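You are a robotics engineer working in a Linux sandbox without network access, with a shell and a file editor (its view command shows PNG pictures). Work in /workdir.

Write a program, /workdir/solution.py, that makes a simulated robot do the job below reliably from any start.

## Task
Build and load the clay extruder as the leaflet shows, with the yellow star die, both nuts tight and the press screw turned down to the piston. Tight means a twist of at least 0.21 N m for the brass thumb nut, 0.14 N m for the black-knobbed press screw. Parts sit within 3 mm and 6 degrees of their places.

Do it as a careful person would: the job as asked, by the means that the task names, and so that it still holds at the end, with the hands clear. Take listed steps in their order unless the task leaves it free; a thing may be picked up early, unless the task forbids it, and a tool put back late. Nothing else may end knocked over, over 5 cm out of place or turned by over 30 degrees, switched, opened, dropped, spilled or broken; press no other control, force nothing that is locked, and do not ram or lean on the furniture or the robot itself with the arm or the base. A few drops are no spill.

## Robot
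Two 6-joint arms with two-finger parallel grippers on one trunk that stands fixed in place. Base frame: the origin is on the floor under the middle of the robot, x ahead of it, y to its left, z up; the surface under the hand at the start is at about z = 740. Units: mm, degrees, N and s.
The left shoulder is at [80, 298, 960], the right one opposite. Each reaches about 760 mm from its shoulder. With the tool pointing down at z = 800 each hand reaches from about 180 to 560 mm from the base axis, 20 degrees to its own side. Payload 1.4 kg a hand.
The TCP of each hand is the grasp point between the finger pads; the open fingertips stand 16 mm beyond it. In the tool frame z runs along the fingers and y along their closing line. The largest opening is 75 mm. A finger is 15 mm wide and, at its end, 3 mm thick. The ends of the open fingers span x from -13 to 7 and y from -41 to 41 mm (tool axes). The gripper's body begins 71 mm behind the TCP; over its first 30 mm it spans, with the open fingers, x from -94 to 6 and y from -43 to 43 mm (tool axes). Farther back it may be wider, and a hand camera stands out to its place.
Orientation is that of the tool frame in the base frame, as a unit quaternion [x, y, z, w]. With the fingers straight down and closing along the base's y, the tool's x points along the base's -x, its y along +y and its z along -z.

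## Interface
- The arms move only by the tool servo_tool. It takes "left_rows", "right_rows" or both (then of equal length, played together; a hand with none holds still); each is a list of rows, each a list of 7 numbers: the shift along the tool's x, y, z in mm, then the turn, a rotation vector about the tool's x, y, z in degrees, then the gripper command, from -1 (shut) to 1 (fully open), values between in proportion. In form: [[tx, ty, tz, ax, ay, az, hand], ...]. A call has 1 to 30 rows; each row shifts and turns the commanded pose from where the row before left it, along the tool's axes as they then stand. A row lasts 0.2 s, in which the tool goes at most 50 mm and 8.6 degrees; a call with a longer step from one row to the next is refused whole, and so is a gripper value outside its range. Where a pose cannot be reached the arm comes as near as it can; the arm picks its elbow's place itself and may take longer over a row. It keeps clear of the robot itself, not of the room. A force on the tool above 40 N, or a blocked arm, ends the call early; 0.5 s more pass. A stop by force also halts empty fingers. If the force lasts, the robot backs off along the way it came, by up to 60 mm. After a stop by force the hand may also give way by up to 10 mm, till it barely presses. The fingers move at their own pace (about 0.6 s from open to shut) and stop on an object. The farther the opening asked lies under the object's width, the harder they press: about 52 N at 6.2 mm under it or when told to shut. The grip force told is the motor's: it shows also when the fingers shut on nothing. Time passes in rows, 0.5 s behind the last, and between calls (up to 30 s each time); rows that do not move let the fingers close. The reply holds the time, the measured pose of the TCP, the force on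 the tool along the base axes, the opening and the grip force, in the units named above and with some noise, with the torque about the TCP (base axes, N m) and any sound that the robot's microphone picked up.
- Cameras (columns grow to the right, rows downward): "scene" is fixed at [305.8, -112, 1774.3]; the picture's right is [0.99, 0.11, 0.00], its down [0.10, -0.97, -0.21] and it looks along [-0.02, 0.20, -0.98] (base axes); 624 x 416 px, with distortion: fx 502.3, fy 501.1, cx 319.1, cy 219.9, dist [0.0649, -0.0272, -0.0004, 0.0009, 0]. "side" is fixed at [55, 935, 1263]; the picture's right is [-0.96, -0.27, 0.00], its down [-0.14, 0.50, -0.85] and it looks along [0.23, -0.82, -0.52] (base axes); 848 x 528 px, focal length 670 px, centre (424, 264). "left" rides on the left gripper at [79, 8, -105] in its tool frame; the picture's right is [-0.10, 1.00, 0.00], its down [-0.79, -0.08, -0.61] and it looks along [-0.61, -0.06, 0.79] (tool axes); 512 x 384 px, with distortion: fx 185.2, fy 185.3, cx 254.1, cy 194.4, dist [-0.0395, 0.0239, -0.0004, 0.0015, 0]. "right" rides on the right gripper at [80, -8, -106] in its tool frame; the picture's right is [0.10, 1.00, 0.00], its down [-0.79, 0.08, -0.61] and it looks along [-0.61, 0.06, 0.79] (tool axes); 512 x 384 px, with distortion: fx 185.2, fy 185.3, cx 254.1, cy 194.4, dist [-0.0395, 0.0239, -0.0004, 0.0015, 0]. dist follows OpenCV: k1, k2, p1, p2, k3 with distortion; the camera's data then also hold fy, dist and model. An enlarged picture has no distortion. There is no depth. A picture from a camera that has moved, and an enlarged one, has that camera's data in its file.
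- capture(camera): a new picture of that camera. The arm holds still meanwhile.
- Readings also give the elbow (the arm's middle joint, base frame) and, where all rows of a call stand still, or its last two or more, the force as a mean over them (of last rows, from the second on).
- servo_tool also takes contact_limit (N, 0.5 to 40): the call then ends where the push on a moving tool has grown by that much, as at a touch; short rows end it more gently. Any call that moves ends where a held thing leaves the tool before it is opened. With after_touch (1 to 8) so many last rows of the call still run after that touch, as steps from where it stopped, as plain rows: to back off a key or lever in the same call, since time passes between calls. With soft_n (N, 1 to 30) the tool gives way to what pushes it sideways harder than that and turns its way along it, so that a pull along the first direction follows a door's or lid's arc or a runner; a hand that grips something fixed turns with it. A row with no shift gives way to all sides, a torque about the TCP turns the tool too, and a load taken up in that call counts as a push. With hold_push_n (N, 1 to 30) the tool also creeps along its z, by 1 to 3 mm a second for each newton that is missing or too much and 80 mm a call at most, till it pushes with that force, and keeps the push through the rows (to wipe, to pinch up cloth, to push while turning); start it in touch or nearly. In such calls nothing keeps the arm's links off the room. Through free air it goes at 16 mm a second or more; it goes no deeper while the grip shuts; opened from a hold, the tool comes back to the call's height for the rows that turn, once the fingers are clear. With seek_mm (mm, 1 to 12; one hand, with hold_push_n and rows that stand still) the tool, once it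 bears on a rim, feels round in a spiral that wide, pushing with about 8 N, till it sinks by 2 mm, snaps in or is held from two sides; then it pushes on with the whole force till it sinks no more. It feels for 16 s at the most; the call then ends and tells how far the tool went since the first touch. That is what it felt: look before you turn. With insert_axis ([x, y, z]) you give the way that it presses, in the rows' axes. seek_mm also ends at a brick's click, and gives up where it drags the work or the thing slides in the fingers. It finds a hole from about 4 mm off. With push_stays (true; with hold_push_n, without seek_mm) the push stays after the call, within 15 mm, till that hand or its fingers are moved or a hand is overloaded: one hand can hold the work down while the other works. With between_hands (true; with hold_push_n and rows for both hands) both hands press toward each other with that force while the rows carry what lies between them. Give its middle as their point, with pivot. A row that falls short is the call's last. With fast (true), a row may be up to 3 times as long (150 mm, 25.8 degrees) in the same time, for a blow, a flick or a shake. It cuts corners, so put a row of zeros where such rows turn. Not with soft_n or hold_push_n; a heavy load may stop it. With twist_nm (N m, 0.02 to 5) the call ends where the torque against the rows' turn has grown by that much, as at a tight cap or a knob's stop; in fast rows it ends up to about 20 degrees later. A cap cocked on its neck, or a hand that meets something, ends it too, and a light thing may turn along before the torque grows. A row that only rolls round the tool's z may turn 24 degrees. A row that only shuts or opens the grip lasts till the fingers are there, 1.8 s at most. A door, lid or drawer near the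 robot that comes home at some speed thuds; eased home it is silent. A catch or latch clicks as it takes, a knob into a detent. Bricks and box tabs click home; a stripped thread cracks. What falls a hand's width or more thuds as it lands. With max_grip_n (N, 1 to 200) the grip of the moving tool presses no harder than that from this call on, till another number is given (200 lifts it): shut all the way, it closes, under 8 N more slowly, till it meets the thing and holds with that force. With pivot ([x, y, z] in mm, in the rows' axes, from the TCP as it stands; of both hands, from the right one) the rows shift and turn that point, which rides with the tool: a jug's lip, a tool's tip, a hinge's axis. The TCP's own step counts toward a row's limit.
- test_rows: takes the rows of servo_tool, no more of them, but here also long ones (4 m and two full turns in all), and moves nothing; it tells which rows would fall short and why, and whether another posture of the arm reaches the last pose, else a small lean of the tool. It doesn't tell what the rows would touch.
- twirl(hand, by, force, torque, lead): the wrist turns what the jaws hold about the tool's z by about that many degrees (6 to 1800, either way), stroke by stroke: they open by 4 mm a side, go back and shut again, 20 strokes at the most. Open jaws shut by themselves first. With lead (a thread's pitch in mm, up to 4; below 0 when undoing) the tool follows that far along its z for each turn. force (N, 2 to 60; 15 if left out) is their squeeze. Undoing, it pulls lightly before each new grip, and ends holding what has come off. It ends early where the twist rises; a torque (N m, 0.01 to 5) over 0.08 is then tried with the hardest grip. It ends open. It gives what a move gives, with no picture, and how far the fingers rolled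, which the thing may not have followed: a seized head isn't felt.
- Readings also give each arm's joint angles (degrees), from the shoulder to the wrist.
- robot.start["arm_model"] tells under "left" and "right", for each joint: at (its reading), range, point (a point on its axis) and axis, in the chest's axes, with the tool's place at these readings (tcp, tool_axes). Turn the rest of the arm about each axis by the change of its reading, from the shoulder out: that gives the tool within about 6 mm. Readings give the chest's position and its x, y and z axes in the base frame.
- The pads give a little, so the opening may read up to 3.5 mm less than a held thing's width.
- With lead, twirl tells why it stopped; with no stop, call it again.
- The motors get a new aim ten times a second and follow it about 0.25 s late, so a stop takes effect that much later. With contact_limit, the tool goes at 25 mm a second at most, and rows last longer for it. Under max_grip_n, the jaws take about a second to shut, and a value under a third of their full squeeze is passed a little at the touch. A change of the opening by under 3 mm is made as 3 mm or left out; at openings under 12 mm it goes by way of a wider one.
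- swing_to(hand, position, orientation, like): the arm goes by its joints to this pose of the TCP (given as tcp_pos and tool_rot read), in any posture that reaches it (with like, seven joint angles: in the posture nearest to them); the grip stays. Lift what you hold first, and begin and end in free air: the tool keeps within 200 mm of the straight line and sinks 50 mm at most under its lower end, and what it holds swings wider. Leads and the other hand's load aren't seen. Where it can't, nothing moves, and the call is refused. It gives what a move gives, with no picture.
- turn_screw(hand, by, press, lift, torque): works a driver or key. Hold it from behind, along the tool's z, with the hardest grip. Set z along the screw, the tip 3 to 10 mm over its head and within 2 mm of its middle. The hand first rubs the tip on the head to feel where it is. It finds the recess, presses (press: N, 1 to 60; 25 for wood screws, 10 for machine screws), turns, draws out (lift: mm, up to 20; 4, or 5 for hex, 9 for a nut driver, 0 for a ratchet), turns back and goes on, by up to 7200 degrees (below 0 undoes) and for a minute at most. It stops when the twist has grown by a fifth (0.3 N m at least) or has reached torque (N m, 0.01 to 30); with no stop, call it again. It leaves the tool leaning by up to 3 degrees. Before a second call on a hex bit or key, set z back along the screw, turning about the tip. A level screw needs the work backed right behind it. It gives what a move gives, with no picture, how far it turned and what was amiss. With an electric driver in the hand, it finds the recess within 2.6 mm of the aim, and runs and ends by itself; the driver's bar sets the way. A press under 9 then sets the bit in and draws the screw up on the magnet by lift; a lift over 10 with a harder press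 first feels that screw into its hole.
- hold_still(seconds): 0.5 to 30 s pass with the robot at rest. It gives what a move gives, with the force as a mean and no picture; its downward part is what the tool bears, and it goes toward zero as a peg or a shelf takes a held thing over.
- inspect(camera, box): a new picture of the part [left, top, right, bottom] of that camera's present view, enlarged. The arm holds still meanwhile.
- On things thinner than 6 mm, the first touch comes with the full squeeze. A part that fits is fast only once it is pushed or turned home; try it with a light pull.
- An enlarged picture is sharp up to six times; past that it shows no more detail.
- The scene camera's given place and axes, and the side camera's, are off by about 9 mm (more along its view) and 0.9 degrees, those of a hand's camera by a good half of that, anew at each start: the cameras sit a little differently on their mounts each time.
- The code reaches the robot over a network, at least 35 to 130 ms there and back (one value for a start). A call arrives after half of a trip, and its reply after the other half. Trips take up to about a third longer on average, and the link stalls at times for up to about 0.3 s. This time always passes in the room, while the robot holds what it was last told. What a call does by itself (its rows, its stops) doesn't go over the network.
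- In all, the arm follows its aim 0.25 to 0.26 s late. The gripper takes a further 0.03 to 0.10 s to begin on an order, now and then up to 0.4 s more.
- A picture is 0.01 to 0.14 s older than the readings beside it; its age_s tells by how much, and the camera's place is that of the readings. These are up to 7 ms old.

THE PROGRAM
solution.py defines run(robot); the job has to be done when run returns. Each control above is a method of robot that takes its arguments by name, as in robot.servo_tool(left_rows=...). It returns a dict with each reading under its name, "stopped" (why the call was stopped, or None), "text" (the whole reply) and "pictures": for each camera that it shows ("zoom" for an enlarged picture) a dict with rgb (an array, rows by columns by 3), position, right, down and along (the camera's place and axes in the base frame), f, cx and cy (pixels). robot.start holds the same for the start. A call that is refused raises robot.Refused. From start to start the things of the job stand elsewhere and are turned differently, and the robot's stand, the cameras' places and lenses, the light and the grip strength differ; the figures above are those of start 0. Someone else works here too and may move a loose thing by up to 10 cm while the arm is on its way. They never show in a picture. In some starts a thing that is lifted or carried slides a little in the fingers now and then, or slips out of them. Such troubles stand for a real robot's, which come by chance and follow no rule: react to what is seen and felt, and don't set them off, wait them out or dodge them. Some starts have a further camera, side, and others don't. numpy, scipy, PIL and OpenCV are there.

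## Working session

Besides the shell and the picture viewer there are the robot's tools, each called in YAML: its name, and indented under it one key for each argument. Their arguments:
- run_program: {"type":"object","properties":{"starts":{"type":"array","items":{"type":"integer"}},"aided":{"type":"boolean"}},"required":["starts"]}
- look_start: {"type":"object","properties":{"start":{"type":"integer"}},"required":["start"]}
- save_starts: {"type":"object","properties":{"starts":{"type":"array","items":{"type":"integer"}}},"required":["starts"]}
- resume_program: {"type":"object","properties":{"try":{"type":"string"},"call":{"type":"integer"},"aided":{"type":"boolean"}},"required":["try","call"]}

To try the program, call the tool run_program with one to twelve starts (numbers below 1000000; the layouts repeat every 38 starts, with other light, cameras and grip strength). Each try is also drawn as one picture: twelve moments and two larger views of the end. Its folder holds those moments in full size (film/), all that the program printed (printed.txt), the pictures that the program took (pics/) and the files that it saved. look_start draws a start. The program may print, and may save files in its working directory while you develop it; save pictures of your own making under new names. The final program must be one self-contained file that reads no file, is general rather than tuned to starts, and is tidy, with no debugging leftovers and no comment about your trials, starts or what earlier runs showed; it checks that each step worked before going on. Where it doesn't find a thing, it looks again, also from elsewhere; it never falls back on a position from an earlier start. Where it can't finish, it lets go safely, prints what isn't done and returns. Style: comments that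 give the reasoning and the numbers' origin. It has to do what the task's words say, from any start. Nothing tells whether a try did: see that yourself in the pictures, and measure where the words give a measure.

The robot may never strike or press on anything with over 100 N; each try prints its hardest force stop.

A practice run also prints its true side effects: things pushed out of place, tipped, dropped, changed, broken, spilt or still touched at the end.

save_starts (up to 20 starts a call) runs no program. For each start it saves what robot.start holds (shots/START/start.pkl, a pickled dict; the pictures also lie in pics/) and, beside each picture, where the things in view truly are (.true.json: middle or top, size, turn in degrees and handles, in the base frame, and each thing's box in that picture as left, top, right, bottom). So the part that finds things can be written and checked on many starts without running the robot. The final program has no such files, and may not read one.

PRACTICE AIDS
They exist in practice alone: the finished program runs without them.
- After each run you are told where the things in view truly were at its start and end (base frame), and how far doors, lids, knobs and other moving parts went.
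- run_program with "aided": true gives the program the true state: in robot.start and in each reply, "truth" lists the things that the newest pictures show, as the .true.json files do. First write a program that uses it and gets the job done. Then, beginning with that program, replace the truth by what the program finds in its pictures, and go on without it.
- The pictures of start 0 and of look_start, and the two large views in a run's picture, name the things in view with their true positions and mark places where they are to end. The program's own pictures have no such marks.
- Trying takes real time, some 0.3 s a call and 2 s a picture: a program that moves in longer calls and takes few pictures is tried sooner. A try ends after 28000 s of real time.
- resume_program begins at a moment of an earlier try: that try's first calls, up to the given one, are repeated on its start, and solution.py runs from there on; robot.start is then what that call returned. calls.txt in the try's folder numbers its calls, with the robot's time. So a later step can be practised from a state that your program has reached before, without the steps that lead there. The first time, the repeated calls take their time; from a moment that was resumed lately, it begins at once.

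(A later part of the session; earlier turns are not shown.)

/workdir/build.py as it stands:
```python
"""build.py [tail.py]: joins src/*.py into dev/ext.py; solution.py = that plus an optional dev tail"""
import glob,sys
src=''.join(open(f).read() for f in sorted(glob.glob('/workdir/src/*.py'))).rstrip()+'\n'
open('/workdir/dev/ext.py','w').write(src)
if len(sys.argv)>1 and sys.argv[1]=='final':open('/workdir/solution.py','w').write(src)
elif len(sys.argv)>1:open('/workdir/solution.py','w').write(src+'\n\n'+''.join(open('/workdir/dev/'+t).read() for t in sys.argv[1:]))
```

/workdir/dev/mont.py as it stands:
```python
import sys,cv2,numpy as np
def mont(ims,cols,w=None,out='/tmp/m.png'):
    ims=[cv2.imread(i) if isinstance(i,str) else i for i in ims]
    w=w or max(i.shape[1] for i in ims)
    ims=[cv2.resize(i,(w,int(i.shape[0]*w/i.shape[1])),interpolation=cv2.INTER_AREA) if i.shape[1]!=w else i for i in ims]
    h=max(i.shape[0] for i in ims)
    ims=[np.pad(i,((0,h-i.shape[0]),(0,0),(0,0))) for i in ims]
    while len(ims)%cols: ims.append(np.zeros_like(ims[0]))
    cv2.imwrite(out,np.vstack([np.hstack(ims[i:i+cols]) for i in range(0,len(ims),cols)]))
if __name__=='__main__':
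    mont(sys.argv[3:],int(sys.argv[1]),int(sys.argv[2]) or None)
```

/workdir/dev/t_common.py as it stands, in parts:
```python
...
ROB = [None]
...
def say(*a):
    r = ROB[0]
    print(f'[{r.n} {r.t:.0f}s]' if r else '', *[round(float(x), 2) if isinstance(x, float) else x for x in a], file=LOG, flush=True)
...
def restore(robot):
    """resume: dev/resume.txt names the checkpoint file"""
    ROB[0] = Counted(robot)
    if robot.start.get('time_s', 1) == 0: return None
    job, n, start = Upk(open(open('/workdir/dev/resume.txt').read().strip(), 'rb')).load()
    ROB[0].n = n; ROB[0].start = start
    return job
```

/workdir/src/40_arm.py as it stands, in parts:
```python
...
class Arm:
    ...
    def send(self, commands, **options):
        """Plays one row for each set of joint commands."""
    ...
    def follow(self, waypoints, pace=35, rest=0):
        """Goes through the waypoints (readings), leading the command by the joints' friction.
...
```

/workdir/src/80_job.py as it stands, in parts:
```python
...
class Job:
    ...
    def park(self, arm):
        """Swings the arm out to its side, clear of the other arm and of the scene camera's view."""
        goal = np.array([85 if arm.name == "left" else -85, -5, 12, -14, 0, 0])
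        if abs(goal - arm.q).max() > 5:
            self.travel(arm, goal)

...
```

```bash
cd /workdir && cut -c1-150 runs/009_start5/log.txt | head -95; python3 dev/mont.py 3 660 $(ls runs/009_start5/fits/*.jpg | head -9)
```

```text
[3 8s] base [-528.42  -58.8  -752.      0.      0.     -0.04]
[17 13s]   cam miss [  4.3  -14.53  -2.66  -1.25  -0.61   1.54]
[20 18s]   cam miss [1.55 7.31 2.37 0.01 1.38 0.29]
[23 23s]   cam miss [ 2.19 -1.9  -1.38  0.15  0.19 -0.06]
[26 26s]   cam miss [-1.07  0.28  0.39 -0.01 -0.1   0.05]
[29 29s]   cam miss [ 0.4   0.28  1.12 -0.1  -0.08  0.05]
[32 32s]   cam miss [-0.29  0.71  0.5  -0.03 -0.05 -0.03]
[35 34s]   cam miss [-0.61  0.66 -0.66 -0.08 -0.25 -0.01]
[35 34s] [[ -0.06  -0.1    0.3   -0.94   0.91  -0.96]
 [  0.     0.03   0.     0.27   0.7    0.  ]
 [  0.47   0.03   0.01   0.08   0.24   0.15]
 [ -7.66 -14.85  -1.32  -0.07  -0.8   -0.01]
 [ -1.74  -2.17  -3.92   0.37  -0.2   -0.04]]
[39 45s]   cam miss [18.9  -9.88 -8.03 -0.79 -0.22 -1.41]
[42 48s]   cam miss [ 6.5  -4.32  6.46  1.28  0.63 -0.47]
[45 54s]   cam miss [ 2.66 -5.02  2.92  0.43 -0.31  0.01]
[48 59s]   cam miss [ 0.37  1.71 -0.32 -0.15  0.01 -0.03]
[51 62s]   cam miss [ 0.9  -0.55  0.17  0.22 -0.13 -0.02]
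[54 66s]   cam miss [1.02 0.82 0.67 0.04 0.23 0.08]
[57 68s]   cam miss [-1.32 -0.69 -0.62  0.09 -0.22  0.18]
[57 68s] [[ -0.23  -0.1    0.29   1.28   1.24   1.82]
 [  0.     0.04  -0.01   0.3    0.8   -0.  ]
 [  0.42   0.05   0.05   0.06   0.06   0.18]
 [  1.94 -10.94  -1.99  -0.15  -0.58  -0.05]
 [ -3.27  -5.33  -8.21  -0.09  -0.27  -0.24]]
[57 68s] CHECKPOINT cal
[59 77s] z 205
[60 78s]     go [-0.4   0.    0.44  0.    0.    0.18] miss [ 0.1  -0.17  0.77 -0.21 -0.03 -0.  ] tcp [-0.93  1.7  -1.96]
[61 79s]     go [-0.12  0.   -0.43  0.    0.    0.  ] miss [ 0.09  0.39 -0.36  0.53 -0.02 -0.09] tcp [-0.89  1.7  -1.91]
[62 80s]     go [-0.22  0.   -0.43  0.    0.34  0.18] miss [-0.08  0.18 -0.28  0.14  0.09  0.13] tcp [-0.38 -0.8   0.11]
[63 81s]     go [ 0.    0.    0.    0.    0.24 -0.13] miss [-0.12 -0.05  0.01 -0.04  0.04 -0.1 ] tcp [-0.55 -1.49  0.51]
[64 81s]     go [0.17 0.   0.   0.   0.   0.  ] miss [ 0.15 -0.1   0.89 -0.82  0.02 -0.06] tcp [ 0.74 -0.89 -2.44]
[65 82s]     go [ 0.    0.   -0.54  0.64  0.12  0.  ] miss [ 0.08  0.02  1.05 -0.24 -0.12 -0.01] tcp [-1.78  1.4  -5.81]
[66 83s]     go [ 0.   -0.24 -0.68  0.   -0.17  0.  ] miss [-0.    0.24  0.18  0.3  -0.12 -0.3 ] tcp [-1.49  1.54 -3.88]
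[67 84s]     go [ 0.    0.   -0.67  0.   -0.15  0.41] miss [ 0.02 -0.13  0.66 -0.2   0.02 -0.02] tcp [-0.85  0.77 -2.46]
[68 85s]     go [ 0.    0.   -0.39  0.    0.    0.21] miss [-0.03  0.01  0.25 -0.03  0.05 -0.21] tcp [-0.44  0.33 -1.79]
[69 85s]     go [ 0.    0.   -0.23  0.    0.    0.15] miss [ 0.06  0.2  -1.75  0.91 -0.24  0.06] tcp [ 1.21 -0.71  6.05]
[69 85s] False
[69 85s] z 190
[70 86s]     go [-0.02 -1.48  7.42 -5.25  0.03 -0.11] miss [-0.    0.71 -0.79  0.86  0.06 -0.12] tcp [-1.03  0.72 -3.1 ]
[71 87s]     go [ 0.    0.   -0.46  0.    0.    0.  ] miss [-0.02 -0.08  0.05 -0.01 -0.18  0.01] tcp [-0.11 -0.7  -0.21]
[72 88s]     go [0.   0.   0.   0.   0.23 0.  ] miss [-0.   -0.54  0.67 -0.82  0.25 -0.07] tcp [ 1.63 -0.55  2.01]
[73 88s]     go [0.   0.   0.45 0.   0.   0.16] miss [ 0.04 -0.09 -0.    0.06 -0.07  0.36] tcp [0.09 0.05 0.36]
[73 88s] True
[73 88s] z 180
[74 89s]     go [-0.03 -0.59  3.44 -2.81 -0.06 -0.38] miss [-0.04 -0.19  0.3  -0.02  0.27  0.21] tcp [-0.89  0.65 -0.03]
[75 90s]     go [ 0.    0.    0.   -0.25 -0.16 -0.29] miss [-0.12 -0.4   0.75 -0.46 -0.04 -0.05] tcp [-0.98 -0.78  0.27]
[76 91s]     go [0.13 0.   0.   0.   0.   0.15] miss [ 0.12 -0.04 -0.02 -0.   -0.18  0.14] tcp [-0.03  0.88  0.75]
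[77 92s]     go [ 0.    0.    0.    0.   -0.29 -0.15] miss [ 0.03 -0.01  0.01  0.02 -0.04 -0.04] tcp [-0.33  0.6   0.72]
[78 92s]     go [ 0.    0.    0.    0.   -0.11  0.  ] miss [ 0.02  0.   -0.   -0.01 -0.1  -0.13] tcp [-0.42  0.29  0.72]
[79 93s]     go [ 0.    0.    0.   -0.08  0.    0.  ] miss [-0.01  0.07 -0.62  0.19  0.03  0.03] tcp [ 1.06 -0.46  3.39]
[80 94s]     go [0.   0.35 0.   0.25 0.   0.  ] miss [ 0.02  0.04 -0.09  0.46 -0.01  0.01] tcp [-1.18  0.93  0.11]
[81 95s]     go [ 0.    0.    0.   -0.33  0.    0.12] miss [-0.02  0.02  0.05 -0.12 -0.11 -0.11] tcp [-0.04 -0.35  0.1 ]
[82 96s]     go [0.   0.   0.   0.   0.15 0.  ] miss [ 0.05  0.02 -0.01 -0.01  0.11 -0.03] tcp [0.48 0.53 0.01]
[83 96s]     go [ 0.    0.    0.    0.   -0.17  0.  ] miss [-0.03 -0.01 -0.01 -0.    0.08  0.01] tcp [0.49 0.45 0.11]
[83 96s] False
[83 96s] z 176
[84 97s]     go [ 0.    0.44  0.    0.   -0.14  0.13] miss [ 0.06 -0.28 -0.01 -0.26 -0.14 -0.14] tcp [ 1.5  -0.06  3.09]
[85 98s]     go [-0.22  0.    0.44  0.    0.54  0.18] miss [-0.09  0.35 -0.04 -0.05  0.07  0.14] tcp [ 0.05  0.02 -2.18]
[86 99s]     go [ 0.   -0.24  0.    0.    0.   -0.13] miss [ 0.02  0.12 -0.23  0.37 -0.11 -0.12] tcp [-0.63  0.4  -0.85]
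[87 100s]     go [ 0.   0.  -0.2  0.   0.   0. ] miss [-0.03 -0.44  0.65 -0.66  0.01 -0.  ] tcp [ 0.57 -0.55  1.43]
[88 101s]     go [ 0.    0.    0.22  0.    0.   -0.14] miss [ 0.06  0.08 -0.26  0.26  0.09  0.09] tcp [0.14 0.94 0.64]
[89 101s]     go [ 0.    0.    0.    0.   -0.26  0.  ] miss [-0.05 -0.02 -0.02 -0.   -0.12 -0.21] tcp [-0.25 -0.04  0.9 ]
[90 102s]     go [0.   0.   0.   0.   0.15 0.28] miss [-0.11 -0.01  0.09 -0.03  0.34  0.04] tcp [-0.63 -0.45  0.53]
[91 103s]     go [0.   0.   0.   0.   0.21 0.  ] miss [ 0.   -0.04  0.02 -0.03 -0.21 -0.  ] tcp [-0.65 -0.68  0.8 ]
[92 104s]     go [0.   0.   0.   0.   0.29 0.  ] miss [ 0.02  0.06 -0.09  0.07 -0.21  0.07] tcp [-0.56 -0.46  0.63]
[93 104s]     go [0.   0.   0.   0.   0.21 0.  ] miss [ 0.    0.01 -0.01 -0.01 -0.21 -0.  ] tcp [-0.52 -0.53  0.63]
[93 104s] False
[93 104s] z 173
[94 105s]     go [ 0.    0.4   0.   -0.13  0.22  0.  ] miss [ 0.08 -0.24  0.73 -0.53  0.06 -0.07] tcp [ 0.31  1.29 -0.51]
[95 106s]     go [ 0.    0.    0.    0.   -0.42  0.  ] miss [-0.1   0.36 -0.04  0.06 -0.13  0.1 ] tcp [-1.02 -0.72 -3.69]
[96 107s]     go [ 0.   -0.43  0.    0.    0.36  0.  ] miss [-0.03  0.19  0.02 -0.01  0.01  0.09] tcp [-0.95 -0.74 -2.29]
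[97 108s]     go [ 0.   -0.27  0.    0.    0.34  0.  ] miss [-0.09 -0.26  0.02 -0.15  0.15  0.02] tcp [-0.02 -0.84  2.63]
[98 109s]     go [ 0.21  0.29  0.    0.   -0.45 -0.17] miss [ 0.11 -0.08 -0.23  0.35  0.04 -0.03] tcp [0.06 1.11 2.3 ]
[99 110s]     go [ 0.    0.    0.47 -0.51 -0.35  0.  ] miss [ 0.    0.6  -0.04  0.35  0.25 -0.02] tcp [-1.17  1.66 -5.4 ]
[100 110s]     go [ 0.   -0.57  0.   -0.33 -0.32  0.  ] miss [-0.02  0.34  0.05  0.3   0.12 -0.01] tcp [-1.58  0.88 -4.26]
[101 111s]     go [ 0.   -0.44  0.   -0.36  0.    0.  ] miss [ 0.02 -0.17  0.54 -0.34 -0.15  0.02] tcp [-0.46  0.07 -1.01]
[102 112s]     go [ 0.    0.   -0.14  0.    0.   -0.1 ] miss [ 0.01 -0.04  0.12 -0.01 -0.02  0.1 ] tcp [-0.32  0.04 -0.59]
[102 112s] True
[102 112s] z 171
[103 113s]     go [ 0.    0.    0.    0.    0.   -0.08] miss [ 0.   -0.03  0.01  0.03 -0.    0.08] tcp [-0.48  0.11  1.59]
[104 114s]     go [ 0.    0.    0.34 -0.41  0.    0.  ] miss [ 0.02 -0.34  0.29  0.02  0.04 -0.02] tcp [-0.77  0.72  1.75]
[105 115s]     go [ 0.    0.23  0.   -0.27  0.    0.  ] miss [-0.03  0.03  0.07  0.16 -0.03 -0.19] tcp [-0.91  0.43 -0.24]
[106 115s]     go [ 0.    0.    0.   -0.23  0.    0.1 ] miss [ 0.08 -0.02 -0.01  0.14 -0.21 -0.01] tcp [-0.43  0.62  0.03]
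[107 116s]     go [ 0.    0.    0.   -0.14  0.    0.22] miss [-0.    0.12  0.17 -0.11  0.01 -0.  ] tcp [-0.14  0.36 -1.69]
[108 117s]     go [ 0.   -0.18  0.    0.    0.    0.  ] miss [-0.03 -0.33  0.52 -0.35  0.02  0.17] tcp [-0.49 -0.05 -0.2 ]
[109 118s]     go [ 0.   0.   0.   0.   0.  -0.3] miss [ 0.04  0.1  -0.09  0.02 -0.09 -0.26] tcp [-0.09  0.46 -0.63]
[110 119s]     go [0.   0.   0.   0.   0.   0.27] miss [ 0.   -0.27 -0.   -0.02 -0.03  0.01] tcp [0.06 0.1  1.88]
[111 120s]     go [0.   0.22 0.   0.   0.   0.  ] miss [-0.16 -0.06 -0.04 -0.04  0.1   0.11] tcp [-0.47 -1.71  1.35]
[112 120s]     go [0.   0.18 0.   0.   0.57 0.  ] miss [ 0.04  0.1   0.02  0.04 -0.09 -0.01] tcp [-0.28 -0.27 -1.31]
[112 120s] False
[113 122s] z 205
[114 123s]     go [ 0.   -0.45  0.    0.   -0.12  0.  ] miss [-0.03  0.   -0.03  0.08  0.02 -0.1 ] tcp [-0.03 -0.36  0.01]
[115 124s]     go [ 0.    0.    0.    0.    0.   -0.14] miss [ 0.   -0.   -0.01 -0.01  0.    0.14] tcp [ 0.03 -0.36  0.11]
[116 125s]     go [ 0.    0.    0.    0.    0.   -0.13] miss [ 0.   -0.01 -0.    0.   -0.    0.13] tcp [ 0.02 -0.37  0.2 ]
```

View /tmp/m.png

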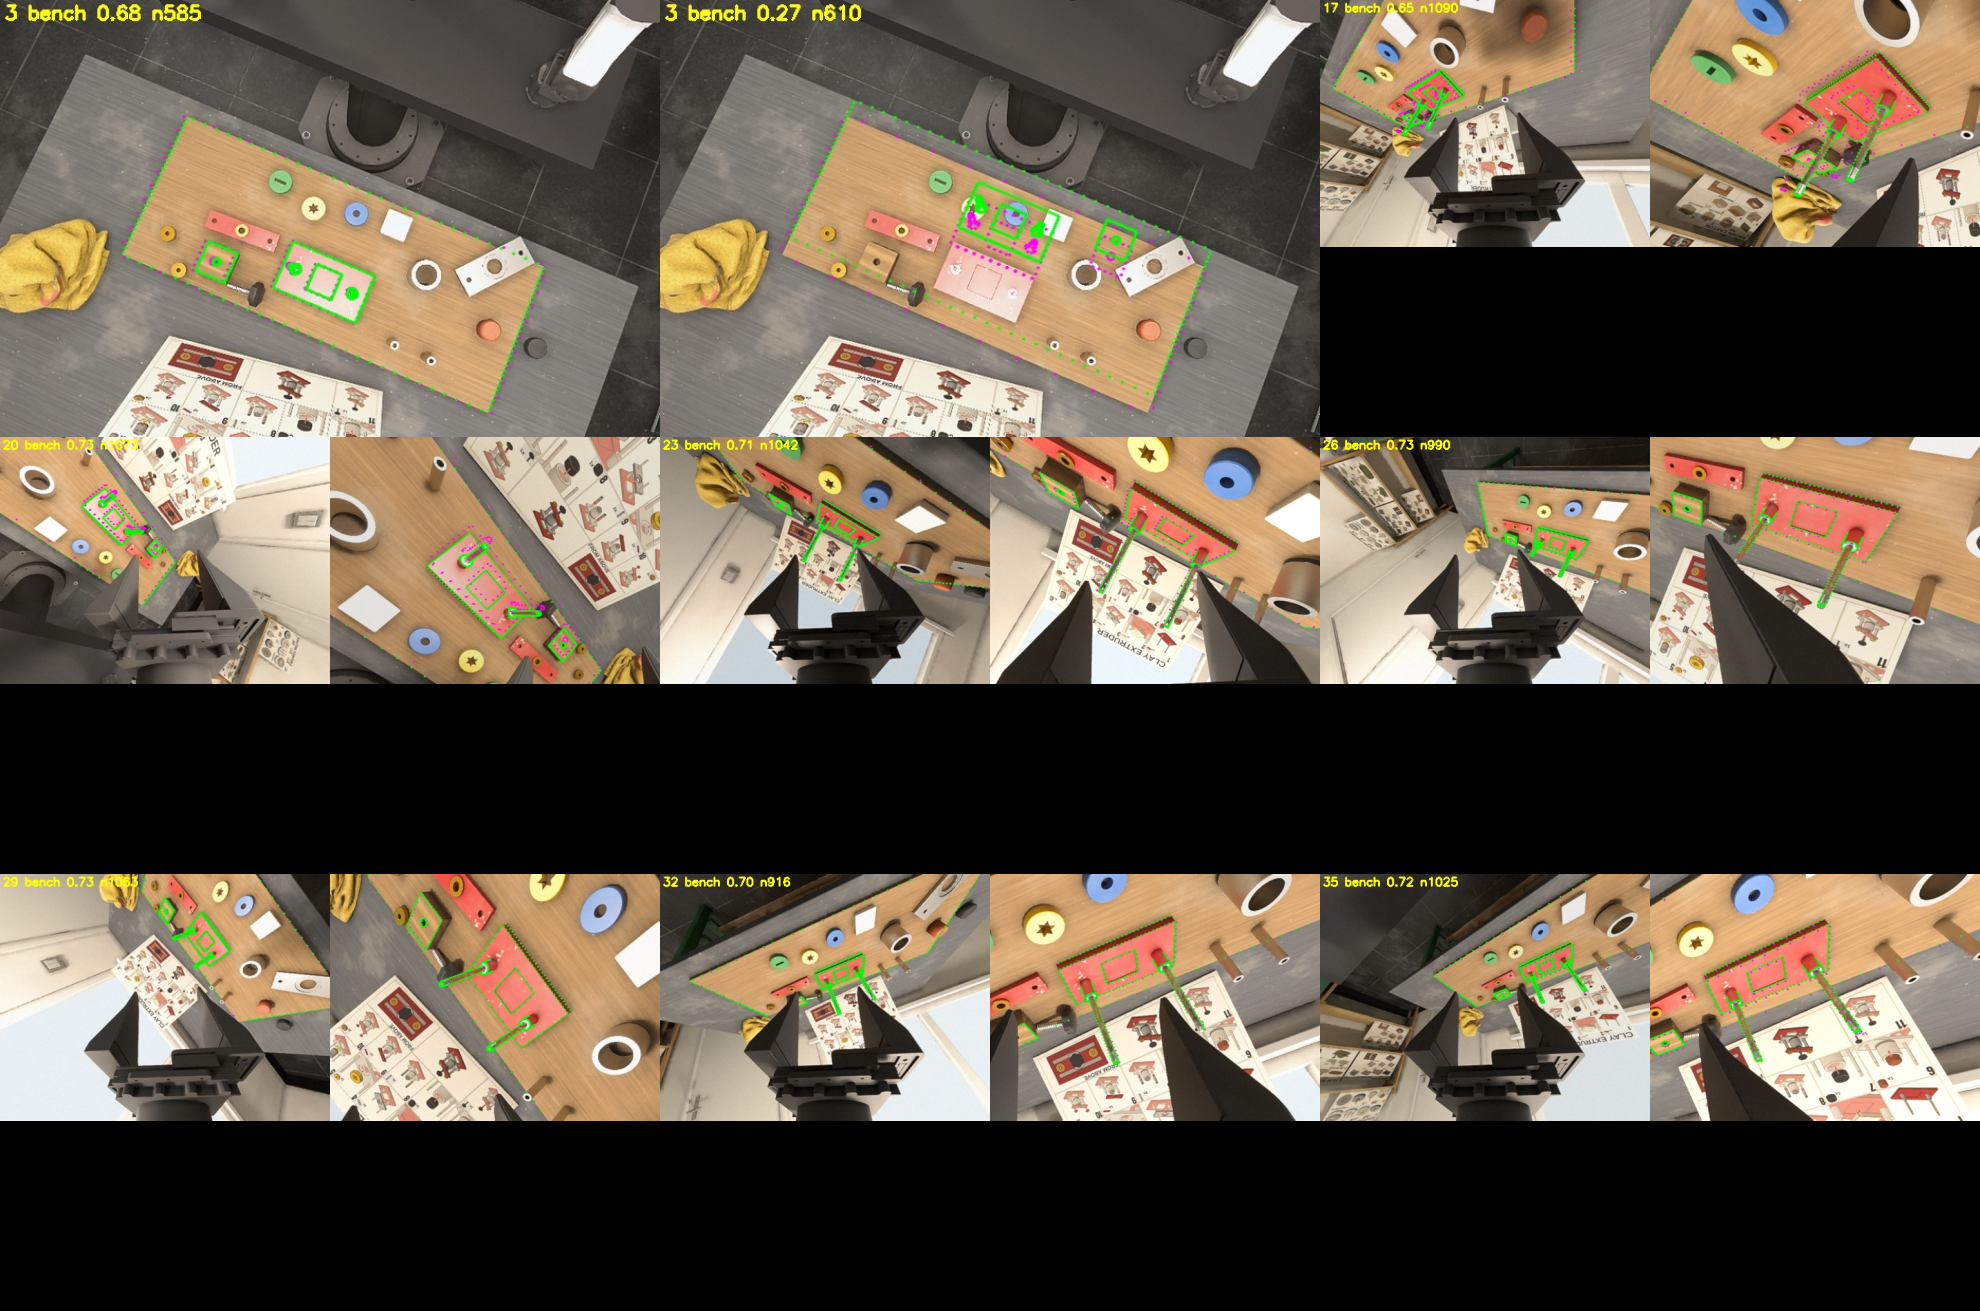

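```bash
cd /workdir && cat > dev/t_exp2.py <<'E'
def run(robot):
    restore(robot); robot = ROB[0]
    job = Job(robot); arm = job.arms[0]; job.park(job.arms[1])
    log = []
    def rec(tag):
        log.append((tag, arm.command.copy(), arm.q.copy(), dict(arm.reply)))
    for q0 in ([-25, 40, -25, -40, 5, 10], [-25, 20, 0, -30, 5, 10]):
        q0 = np.array(q0, float); arm.follow([q0]); rec('move')
        for k in range(5): arm.send([arm.command]); rec('zero')
        for j in (5, 4, 3):
            for k in range(12):
                arm.send([arm.command + np.eye(6)[j] * (.2 if k < 6 else -.2)]); rec(f'j{j+1}')
        for k in range(4): arm.send([arm.command] * 4); rec('zero4')
        for k in range(12):
            arm.send([arm.command + np.eye(6)[5] * (.2 if k < 6 else -.2)] * 3); rec(f'j6rest')
    pickle.dump(log, open('log.pkl', 'wb'))
    prev = None
    for tag, c, q, r in log:
        say(tag, 'dq', q - (q if prev is None else prev), 'q-c', q - c, np.array(r['ft_force']), np.array(r['ft_torque'])); prev = q
E
python3 build.py t_common.py t_exp2.py
```

```text
(no output)
```

run_program:
  starts: [5]

```text
start 5: the program ran to its end; ended at 109 s after 117 calls; force stops 0; side effects: none; picture: runs/010_start5/film.png
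truly, at the start (base frame, mm): white catch tile middle [378.0, 155.0, 758.0], turned 1.0 degrees; silver die holder middle [377.0, 359.0, 758.0], turned 140.0 degrees; yellow star die middle [411.0, -5.0, 758.0], turned 28.0 degrees; aluminium barrel middle [449.0, 237.0, 782.0], turned 89.0 degrees; terracotta clay slug middle [495.0, 389.0, 772.0], turned 52.0 degrees; black piston middle [490.0, 489.0, 752.0], turned -173.0 degrees; steel spacer tube middle [588.0, 230.0, 789.0], turned -90.0 degrees; steel spacer tube middle [588.0, 300.0, 789.0], turned -90.0 degrees; red yoke middle [505.0, -114.0, 759.0], turned 93.0 degrees; brass thumb nut middle [566.0, -242.0, 759.0], turned 137.0 degrees; brass thumb nut middle [621.0, -193.0, 759.0], turned -83.0 degrees; black-knobbed press screw middle [607.0, -64.0, 767.0], turned -85.0 degrees; green strip die middle [388.0, -85.0, 758.0], turned -90.0 degrees; blue coil die middle [388.0, 75.0, 758.0], turned -90.0 degrees; extruder parts board middle [488.0, 70.0, 761.0], turned -90.0 degrees; red extruder stand middle [533.0, 70.0, 827.0], turned -90.0 degrees
truly, at the end (base frame, mm): white catch tile middle [378.0, 155.0, 758.0], turned 1.0 degrees; silver die holder middle [377.0, 359.0, 758.0], turned 140.0 degrees; yellow star die middle [411.0, -5.0, 758.0], turned 28.0 degrees; aluminium barrel middle [449.0, 237.0, 782.0], turned 89.0 degrees; terracotta clay slug middle [495.0, 389.0, 772.0], turned 52.0 degrees; black piston middle [490.0, 489.0, 752.0], turned -173.0 degrees; steel spacer tube middle [588.0, 230.0, 789.0], turned -90.0 degrees; steel spacer tube middle [588.0, 300.0, 789.0], turned -90.0 degrees; red yoke middle [505.0, -114.0, 759.0], turned 93.0 degrees; brass thumb nut middle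 [566.0, -242.0, 759.0], turned 137.0 degrees; brass thumb nut middle [621.0, -193.0, 759.0], turned -83.0 degrees; black-knobbed press screw middle [607.0, -64.0, 767.0], turned -85.0 degrees; blue coil die middle [388.0, 75.0, 758.0], turned -90.0 degrees; extruder parts board middle [488.0, 70.0, 761.0], turned -90.0 degrees; red extruder stand middle [533.0, 70.0, 827.0], turned -90.0 degrees; green strip die middle [388.0, -85.0, 758.0], turned -90.0 degrees
```

```bash
cd /workdir && cut -d']' -f2- runs/010_start5/log.txt | tr -s ' ' | head -75
```

```text
 move dq [0. 0. 0. 0. 0. 0.] q-c [ 0.28 -0.91 0.67 0.79 -0.68 0.35] [-5.2 4.1 -1.4] [-0.02 0.05 0. ]
 zero dq [-0.06 -0.03 -0.03 -0. 0.01 0.01] q-c [ 0.22 -0.94 0.64 0.78 -0.67 0.36] [-1.8 1.6 -0.3] [-0.04 0.06 0.03]
 zero dq [-0.02 0.02 -0.03 -0.03 -0. 0.01] q-c [ 0.2 -0.92 0.62 0.75 -0.67 0.36] [-2.4 1.6 -0.9] [-0.01 0.03 0. ]
 zero dq [0. 0. 0. 0. 0. 0.] q-c [ 0.2 -0.92 0.62 0.75 -0.67 0.36] [-2.1 1.7 -1.3] [ 0.02 0.05 -0.01]
 zero dq [-0. -0. -0.01 -0.01 -0. 0. ] q-c [ 0.2 -0.92 0.6 0.74 -0.67 0.36] [-3.1 1.7 -0.5] [-0.05 0.04 0. ]
 zero dq [ 0. 0.01 -0.02 -0.01 0. -0. ] q-c [ 0.2 -0.91 0.59 0.73 -0.67 0.36] [-2.1 1.9 -1.3] [-0.02 0.02 0.04]
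 j6 dq [-0.01 0. -0. -0. -0. 0. ] q-c [ 0.19 -0.9 0.58 0.72 -0.67 0.16] [-2.4 2. 0. ] [-0.04 0. 0.02]
 j6 dq [ 0.04 0.06 -0.04 -0.72 0.04 0.07] q-c [ 0.23 -0.84 0.54 0. -0.63 0.03] [-4.4 3. -1. ] [-0.02 -0.06 0. ]
 j6 dq [-0.02 -0.04 0.02 -0.03 0.08 0. ] q-c [ 0.21 -0.88 0.56 -0.03 -0.55 -0.16] [-1.4 1.5 -0.3] [-0.02 0.01 -0.03]
 j6 dq [ 0.01 0.02 -0.04 0. 0.01 0.14] q-c [ 0.22 -0.86 0.52 -0.02 -0.54 -0.22] [-2.4 1.4 -0.5] [ 0. 0.03 -0.01]
 j6 dq [ 0. 0.01 -0.01 -0.01 0. -0. ] q-c [ 0.22 -0.85 0.52 -0.03 -0.54 -0.43] [-2.5 2.1 -0.4] [-0.02 -0.02 -0.06]
 j6 dq [-0.13 0.04 0.04 0.03 0.07 0.22] q-c [ 0.09 -0.81 0.55 -0.01 -0.47 -0.41] [-3.3 1.7 -0.5] [ 0. -0.01 -0.04]
 j6 dq [-0. 0.02 -0.03 0.01 0. -0. ] q-c [ 0.09 -0.79 0.53 0.01 -0.47 -0.21] [-2.4 1.1 0. ] [ 0.02 -0.01 -0.04]
 j6 dq [ 0. 0.01 -0.01 -0.01 0. -0. ] q-c [ 0.1 -0.78 0.52 -0. -0.47 -0.01] [-1.8 1.2 -1.4] [-0.01 0.03 -0.02]
 j6 dq [ 0.04 -0.03 0.03 -0.01 -0.06 -0.06] q-c [ 0.14 -0.82 0.54 -0.01 -0.53 0.13] [-1.5 1.1 0.2] [-0.01 0.02 0.01]
 j6 dq [ 0.07 0.06 -0.08 0.04 -0.02 -0.05] q-c [ 0.21 -0.75 0.46 0.03 -0.55 0.29] [-2.6 2.1 -0.7] [-0.05 -0.01 0. ]
 j6 dq [-0.05 -0.11 0.1 -0.2 0.07 -0.24] q-c [ 0.17 -0.86 0.56 -0.18 -0.48 0.25] [ 2.2 -1.1 0.7] [0. 0.01 0.01]
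 j6 dq [-0.04 0.04 0.01 -0.02 0.02 0.01] q-c [ 0.12 -0.82 0.57 -0.2 -0.46 0.46] [-1.1 0.3 -0.3] [-0.01 0. -0.05]
 j5 dq [-0. 0.02 -0.03 0.01 0. -0. ] q-c [ 0.12 -0.8 0.54 -0.18 -0.66 0.46] [-0.9 0.3 0.5] [-0.02 0.03 -0.04]
 j5 dq [-0.03 0.05 -0.1 0.08 0.42 -0.02] q-c [ 0.09 -0.75 0.44 -0.11 -0.44 0.44] [-1.2 0.5 -0.5] [-0.02 0.01 0. ]
 j5 dq [-0.01 -0.01 0.03 -0.05 -0. 0. ] q-c [ 0.08 -0.76 0.47 -0.16 -0.64 0.44] [-2. 1.6 -0.9] [-0.04 -0.02 -0.02]
 j5 dq [0.02 0. 0.01 0. 0.32 0. ] q-c [ 0.1 -0.76 0.48 -0.16 -0.52 0.44] [-2. 0.4 -0.2] [-0.03 0.01 -0.02]
 j5 dq [ 0.02 -0.01 0. 0. -0.03 0. ] q-c [ 0.12 -0.78 0.48 -0.15 -0.75 0.44] [-0.5 0.3 -0.5] [-0.04 -0.04 -0.01]
 j5 dq [-0.01 -0.01 0.03 -0.06 0.39 0.02] q-c [ 0.1 -0.78 0.51 -0.22 -0.56 0.46] [-0.2 -0.4 0.5] [-0.01 0.04 -0.02]
 j5 dq [-0.03 0. 0.01 0. -0.01 0.01] q-c [ 0.07 -0.78 0.52 -0.21 -0.36 0.47] [-0.8 -0.2 0. ] [-0.03 0.03 -0.01]
 j5 dq [ 0.02 -0.04 0.01 -0.02 -0.08 -0.22] q-c [ 0.09 -0.82 0.54 -0.23 -0.25 0.25] [ 2.8 -1.4 1.5] [-0.01 0.05 0. ]
 j5 dq [-0.01 0.07 -0.06 0.04 -0. 0. ] q-c [ 0.08 -0.74 0.47 -0.19 -0.05 0.26] [-2.1 0.7 -0.3] [-0.02 0. 0.02]
 j5 dq [-0.02 0.01 -0.01 -0.01 0. 0.07] q-c [ 0.06 -0.74 0.47 -0.19 0.16 0.33] [-1.5 0.9 0.8] [0.01 0.03 0.04]
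 j5 dq [ 0.04 0.19 -0.35 0.36 -0.09 -0.07] q-c [ 0.1 -0.55 0.12 0.16 0.26 0.26] [-2.5 1.9 -1. ] [0.01 0.04 0.02]
 j5 dq [ 0.02 -0.02 0.03 -0.06 -0.13 0.01] q-c [ 0.12 -0.57 0.14 0.1 0.33 0.27] [-1.8 1.3 -0.3] [0.01 0.02 0.01]
 j4 dq [-0. -0.09 0.38 -0.11 0.04 -0.01] q-c [ 0.11 -0.66 0.52 -0.21 0.37 0.26] [ 4.3 -1.1 0.7] [0.03 0.04 0.03]
 j4 dq [-0.03 0.05 -0.01 0.01 -0. 0.01] q-c [ 0.09 -0.6 0.52 -0.4 0.37 0.27] [0.4 0.2 0.5] [0. 0. 0.03]
 j4 dq [ 0. -0.02 0.03 0.17 0.06 -0.03] q-c [ 0.09 -0.63 0.54 -0.43 0.43 0.24] [ 0.8 -0.3 -0.2] [0.01 0.01 0.02]
 j4 dq [ 0. 0.01 0. -0. -0. 0. ] q-c [ 0.09 -0.62 0.55 -0.63 0.43 0.24] [-0.4 0. 0.5] [ 0.03 -0.02 0.02]
 j4 dq [ 0.01 0.07 -0.07 0.56 -0.09 0.01] q-c [ 0.1 -0.55 0.48 -0.27 0.34 0.26] [-0.9 1.3 -0.2] [ 0.04 -0.03 0.02]
 j4 dq [ 0.02 -0.04 0.05 -0.03 0. -0.01] q-c [ 0.12 -0.58 0.52 -0.51 0.35 0.25] [ 0.2 1.2 -0.1] [0. 0.02 0.01]
 j4 dq [-0.03 0.04 -0.05 0.03 -0.01 0.01] q-c [ 0.09 -0.54 0.47 -0.28 0.34 0.26] [-1.7 0.2 0.1] [ 0.01 0.01 -0.01]
 j4 dq [-0. 0.03 -0.21 0.17 -0. 0. ] q-c [ 0.09 -0.51 0.26 0.09 0.34 0.26] [-5.7 2. -0.5] [-0.02 -0.03 0.06]
 j4 dq [-0.03 -0.07 0.07 -0.2 0.04 -0. ] q-c [ 0.07 -0.58 0.33 0.09 0.38 0.25] [0.9 0.4 0.6] [0. 0. 0.02]
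 j4 dq [ 0.01 0.01 0. -0. -0.02 0. ] q-c [ 0.08 -0.58 0.33 0.29 0.36 0.26] [-1.6 1.7 -1.6] [-0.03 0.03 0.01]
 j4 dq [-0.01 0.16 -0.49 0.08 -0.01 0. ] q-c [ 0.07 -0.41 -0.16 0.57 0.34 0.26] [-3.5 0.2 -0.6] [0. 0. 0.05]
 j4 dq [-0.03 0. 0.01 -0.37 0.01 -0.01] q-c [ 0.05 -0.41 -0.16 0.39 0.35 0.25] [-0.6 0.9 1. ] [-0.02 -0.01 0. ]
 zero4 dq [0. 0. 0. 0. 0. 0.] q-c [ 0.05 -0.41 -0.16 0.39 0.35 0.25] [-0.4 0.8 -0.5] [-0.01 0.05 0.05]
 zero4 dq [-0.01 0. -0. -0. -0. 0. ] q-c [ 0.04 -0.41 -0.16 0.39 0.35 0.26] [-0.6 0.9 0.3] [-0.01 0.04 0.02]
 zero4 dq [ 0. 0.01 0. -0. -0. 0. ] q-c [ 0.04 -0.4 -0.16 0.39 0.35 0.26] [-0.5 0. -0.1] [-0.01 0.02 0.01]
 zero4 dq [0. 0. 0. 0. 0. 0.] q-c [ 0.04 -0.4 -0.16 0.39 0.35 0.26] [-1.7 1.5 0.2] [0.01 0.02 0.03]
 j6rest dq [ 0.03 0. -0. -0. -0.01 0.06] q-c [ 0.06 -0.4 -0.16 0.38 0.34 0.12] [-0.5 0.4 0.6] [0.03 0. 0.02]
 j6rest dq [ 0.01 -0. 0. 0. 0. -0. ] q-c [ 0.07 -0.4 -0.16 0.39 0.34 -0.08] [-0.9 0. -0.3] [0.01 0. 0.01]
 j6rest dq [-0.04 0.03 -0.03 0.01 0.02 0.01] q-c [ 0.03 -0.37 -0.18 0.39 0.36 -0.27] [-2.2 1.1 -0.3] [ 0.08 -0.01 0. ]
 j6rest dq [-0.02 -0. -0.01 -0. -0. 0.01] q-c [ 0.01 -0.37 -0.19 0.39 0.35 -0.47] [-1.7 1.1 0. ] [-0.01 -0.02 0.02]
 j6rest dq [ 0.07 -0.04 0.06 -0.11 0. 0.4 ] q-c [ 0.08 -0.41 -0.13 0.28 0.36 -0.27] [ 0.2 -0.7 0.7] [ 0.07 0. -0.03]
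 j6rest dq [ 0. 0.01 0. -0. -0. 0. ] q-c [ 0.08 -0.4 -0.13 0.28 0.36 -0.47] [ 0.3 -0.5 0.7] [ 0.05 0.07 -0.01]
 j6rest dq [-0. -0. 0. 0.02 -0.01 0. ] q-c [ 0.08 -0.4 -0.13 0.3 0.35 -0.27] [ 0.2 -0.5 0.1] [ 0.04 0.02 -0.01]
 j6rest dq [-0.04 0.03 -0.03 0.01 0.02 0.01] q-c [ 0.04 -0.37 -0.15 0.31 0.36 -0.06] [-1.8 0.4 0. ] [ 0.04 0.01 -0.02]
 j6rest dq [0. 0. 0. 0. 0. 0.] q-c [ 0.04 -0.37 -0.15 0.31 0.36 0.14] [-0.2 -0.6 -0.3] [ 0. -0.04 0.03]
 j6rest dq [ 0.05 0.01 0. -0.01 -0.09 -0.11] q-c [ 0.09 -0.36 -0.15 0.3 0.27 0.23] [-0.1 1.2 0. ] [ 0.02 -0.02 0.02]
 j6rest dq [ 0.05 0.01 -0. -0.01 0.01 -0.02] q-c [ 0.14 -0.34 -0.16 0.29 0.28 0.41] [-1.6 0.7 -0.6] [0.04 0. 0.01]
 j6rest dq [-0. -0.02 0. 0.01 -0. 0. ] q-c [ 0.14 -0.36 -0.15 0.3 0.28 0.61] [0. 0.2 0.4] [ 0.01 -0.06 0. ]
 move dq [ 0.03 -20.08 25.74 10.03 -0.63 -0.67] q-c [-0.23 0.86 -0.31 -0.67 0.54 -0.06] [ 2. -0.6 -0.7] [-0.02 -0.02 -0.03]
 zero dq [ 0.05 -0.05 0.04 0.06 0.01 0.02] q-c [-0.18 0.81 -0.27 -0.61 0.56 -0.04] [ 2.7 -1.2 0.5] [ 0.02 -0.07 0.02]
 zero dq [-0. -0.01 0.01 0.01 -0. 0. ] q-c [-0.19 0.8 -0.26 -0.6 0.55 -0.04] [ 0.6 -0.6 -0.2] [ 0.02 -0.02 0.02]
 zero dq [0. 0. 0. 0. 0. 0.] q-c [-0.19 0.8 -0.26 -0.6 0.55 -0.04] [ 1.9 -0.9 0.7] [-0.01 -0.03 0.03]
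 zero dq [-0. -0.01 0.01 0.01 -0. 0. ] q-c [-0.19 0.79 -0.25 -0.59 0.55 -0.03] [ 1.6 -1.7 -0.2] [ 0.03 -0.03 0.04]
 zero dq [ 0. -0.03 0.03 -0.02 -0. 0. ] q-c [-0.19 0.76 -0.23 -0.61 0.55 -0.03] [ 1.7 -1. 0.8] [ 0. -0.03 0.06]
 j6 dq [0. 0. 0. 0. 0. 0.] q-c [-0.19 0.76 -0.23 -0.61 0.55 -0.23] [ 1.2 -0.3 0.6] [ 0.03 -0.02 -0.03]
 j6 dq [ 0.1 -0.09 0.15 -0.03 -0.08 0.11] q-c [-0.09 0.67 -0.08 -0.64 0.47 -0.32] [ 3.8 -2.2 1. ] [ 0.02 -0.01 -0.03]
 j6 dq [ 0.07 0.04 0. 0.02 -0. -0.02] q-c [-0.01 0.71 -0.07 -0.61 0.47 -0.55] [ 1.9 -0.2 -0.9] [ 0. -0.01 0. ]
 j6 dq [-0.01 -0.01 0.01 0.25 -0.03 0.08] q-c [-0.03 0.7 -0.06 -0.36 0.44 -0.67] [ 0.8 -0.5 -0.6] [ 0.04 -0.04 -0.05]
 j6 dq [-0.1 -0.02 0.03 -0.04 0.09 0.73] q-c [-0.12 0.67 -0.03 -0.4 0.53 -0.14] [ 2.2 -0.4 0.6] [-0.01 -0.02 -0.03]
 j6 dq [-0.01 -0. 0. 0. -0.01 0.01] q-c [-0.14 0.67 -0.03 -0.4 0.53 -0.33] [ 1.3 -0.7 1.3] [ 0.02 -0.04 -0.05]
 j6 dq [0. 0. 0. 0. 0. 0.] q-c [-0.14 0.67 -0.03 -0.4 0.53 -0.13] [ 1. -0.2 0.1] [ 0.07 -0.03 -0.02]
 j6 dq [ 0.04 -0.02 0. 0.01 -0.06 -0.09] q-c [-0.09 0.65 -0.03 -0.39 0.46 -0.02] [ 1.4 -1.5 0.2] [0.03 0.02 0. ]
 j6 dq [0. 0. 0. 0. 0. 0.] q-c [-0.09 0.65 -0.03 -0.39 0.46 0.18] [ 2.4 -1.6 -0.4] [ 0.02 -0.01 0.03]
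 j6 dq [0. 0. 0. 0. 0. 0.] q-c [-0.09 0.65 -0.03 -0.39 0.46 0.38] [ 1. -0.8 -0.5] [-0.01 0. 0. ]
 j6 dq [-0.01 -0. 0. 0. 0. -0.14] q-c [-0.1 0.65 -0.03 -0.39 0.47 0.44] [ 2.3 -1.3 0.8] [ 0.03 -0.02 0.03]
```

```bash
cd /workdir && cat > dev/t_exp2.py <<'E'
def run(robot):
    restore(robot); robot = ROB[0]
    job = Job(robot); arm = job.arms[0]; job.park(job.arms[1])
    q0 = np.array([-25, 35, -20, -35, 5, 10], float); arm.follow([q0]); arm.send([q0]); out = {}
    for mode in ('1', '1+2rest', '3', 'contact'):
        for size in (.05, .2, 1., 4.):
            D = []
            for k in range(10):
                c = arm.command + np.eye(6)[5] * size * (1 if k % 4 < 2 else -1); b = arm.q
                rows = {'1': [c], 'contact': [c], '1+2rest': [c] * 3, '3': list(np.linspace(arm.command, c, 4)[1:])}[mode]
                arm.send(rows, **({'contact_limit': 30} if mode == 'contact' else {})); D.append(arm.q - b)
            say(mode, size, np.std(D, 0), abs(np.array(D)).max(0), arm.q - arm.command)
E
python3 build.py t_common.py t_exp2.py
```

```text
(no output)
```

run_program:
  starts: [5]

```text
start 5: the program ran to its end; ended at 161 s after 163 calls; force stops 0; side effects: none; picture: runs/011_start5/film.png
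truly, at the start (base frame, mm): white catch tile middle [378.0, 155.0, 758.0], turned 1.0 degrees; silver die holder middle [377.0, 359.0, 758.0], turned 140.0 degrees; yellow star die middle [411.0, -5.0, 758.0], turned 28.0 degrees; aluminium barrel middle [449.0, 237.0, 782.0], turned 89.0 degrees; terracotta clay slug middle [495.0, 389.0, 772.0], turned 52.0 degrees; black piston middle [490.0, 489.0, 752.0], turned -173.0 degrees; steel spacer tube middle [588.0, 230.0, 789.0], turned -90.0 degrees; steel spacer tube middle [588.0, 300.0, 789.0], turned -90.0 degrees; red yoke middle [505.0, -114.0, 759.0], turned 93.0 degrees; brass thumb nut middle [566.0, -242.0, 759.0], turned 137.0 degrees; brass thumb nut middle [621.0, -193.0, 759.0], turned -83.0 degrees; black-knobbed press screw middle [607.0, -64.0, 767.0], turned -85.0 degrees; green strip die middle [388.0, -85.0, 758.0], turned -90.0 degrees; blue coil die middle [388.0, 75.0, 758.0], turned -90.0 degrees; extruder parts board middle [488.0, 70.0, 761.0], turned -90.0 degrees; red extruder stand middle [533.0, 70.0, 827.0], turned -90.0 degrees
truly, at the end (base frame, mm): white catch tile middle [378.0, 155.0, 758.0], turned 1.0 degrees; silver die holder middle [377.0, 359.0, 758.0], turned 140.0 degrees; yellow star die middle [411.0, -5.0, 758.0], turned 28.0 degrees; aluminium barrel middle [449.0, 237.0, 782.0], turned 89.0 degrees; terracotta clay slug middle [495.0, 389.0, 772.0], turned 52.0 degrees; black piston middle [490.0, 489.0, 752.0], turned -173.0 degrees; steel spacer tube middle [588.0, 230.0, 789.0], turned -90.0 degrees; steel spacer tube middle [588.0, 300.0, 789.0], turned -90.0 degrees; red yoke middle [505.0, -114.0, 759.0], turned 93.0 degrees; brass thumb nut middle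 [566.0, -242.0, 759.0], turned 137.0 degrees; brass thumb nut middle [621.0, -193.0, 759.0], turned -83.0 degrees; black-knobbed press screw middle [607.0, -64.0, 767.0], turned -85.0 degrees; red extruder stand middle [533.0, 70.0, 827.0], turned -90.0 degrees; extruder parts board middle [488.0, 70.0, 761.0], turned -90.0 degrees; blue coil die middle [388.0, 75.0, 758.0], turned -90.0 degrees; green strip die middle [388.0, -85.0, 758.0], turned -90.0 degrees
```

```bash
cd /workdir && cut -d']' -f2- runs/011_start5/log.txt | tr -s ' ' | head -75
```

```text
 1 0.05 [0.05 0.01 0.01 0.02 0.03 0.03] [0.13 0.02 0.03 0.08 0.1 0.07] [ 0.06 -0.18 0.11 0.29 -0.31 -0.13]
 1 0.2 [0.05 0.02 0.02 0.02 0.07 0.09] [0.09 0.04 0.06 0.06 0.1 0.22] [ 0.02 -0.16 0.13 0.22 -0.21 -0.18]
 1 1.0 [0.11 0.05 0.04 0.06 0.09 0.61] [0.21 0.1 0.07 0.15 0.18 1.15] [ 0.05 -0.19 0.21 -0.08 -0.1 -0.41]
 1 4.0 [0.06 0.04 0.07 0.05 0.06 3.57] [0.11 0.08 0.17 0.13 0.12 4.09] [-0.09 -0.18 0.4 -0.31 -0.02 -0.28]
 1+2rest 0.05 [0.03 0.01 0.02 0.02 0.01 0.01] [0.06 0.03 0.05 0.05 0.02 0.02] [-0.08 -0.16 0.41 -0.31 -0.02 -0.39]
 1+2rest 0.2 [0.03 0.01 0.02 0.01 0.04 0.18] [0.08 0.03 0.06 0.03 0.08 0.6 ] [-0.02 -0.18 0.34 -0.27 -0.03 -0.21]
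 1+2rest 1.0 [0.07 0.02 0.03 0.12 0.04 0.56] [0.13 0.06 0.06 0.22 0.08 0.98] [-0.03 -0.18 0.32 -0.2 -0.01 -0.6 ]
 1+2rest 4.0 [0.04 0.05 0.07 0.12 0.04 3.58] [0.08 0.09 0.14 0.26 0.09 4.23] [-0.06 -0.15 0.26 0.12 0. -0.3 ]
 3 0.05 [0.03 0.02 0.02 0.02 0.01 0.01] [0.07 0.05 0.05 0.04 0.01 0.02] [-0.07 -0.12 0.19 0.11 0.02 -0.4 ]
 3 0.2 [0.02 0. 0. 0.06 0.01 0.02] [0.05 0.01 0. 0.2 0.03 0.07] [-0.02 -0.11 0.2 -0.09 -0. -0.71]
 3 1.0 [0.1 0.02 0.09 0.18 0.09 0.68] [0.18 0.04 0.21 0.32 0.13 1.4 ] [-0.1 -0.13 0.2 -0.19 -0.02 -0.3 ]
 3 4.0 [0.1 0.04 0.06 0.1 0.07 3.5 ] [0.2 0.07 0.12 0.2 0.17 4.22] [-0.2 -0.18 0.09 -0.01 0.09 -0.21]
 contact 0.05 [0.03 0.02 0.01 0.01 0.03 0.06] [0.07 0.05 0.02 0.02 0.09 0.1 ] [-0.09 -0.08 0.11 0.01 -0.01 -0.3 ]
 contact 0.2 [0.04 0.01 0. 0.01 0.06 0.19] [0.09 0.02 0.01 0.02 0.11 0.58] [-0.11 -0.08 0.1 -0.01 -0.01 0. ]
 contact 1.0 [0.14 0.05 0.08 0.16 0.1 0.53] [0.24 0.09 0.21 0.32 0.19 0.88] [-0.1 -0.11 0.47 -0.4 0. -0.28]
 contact 4.0 [0.06 0.04 0.06 0.11 0.11 3.55] [0.09 0.09 0.17 0.28 0.19 4.07] [-0.11 -0.09 0.11 0.11 -0.03 -0.18]
```

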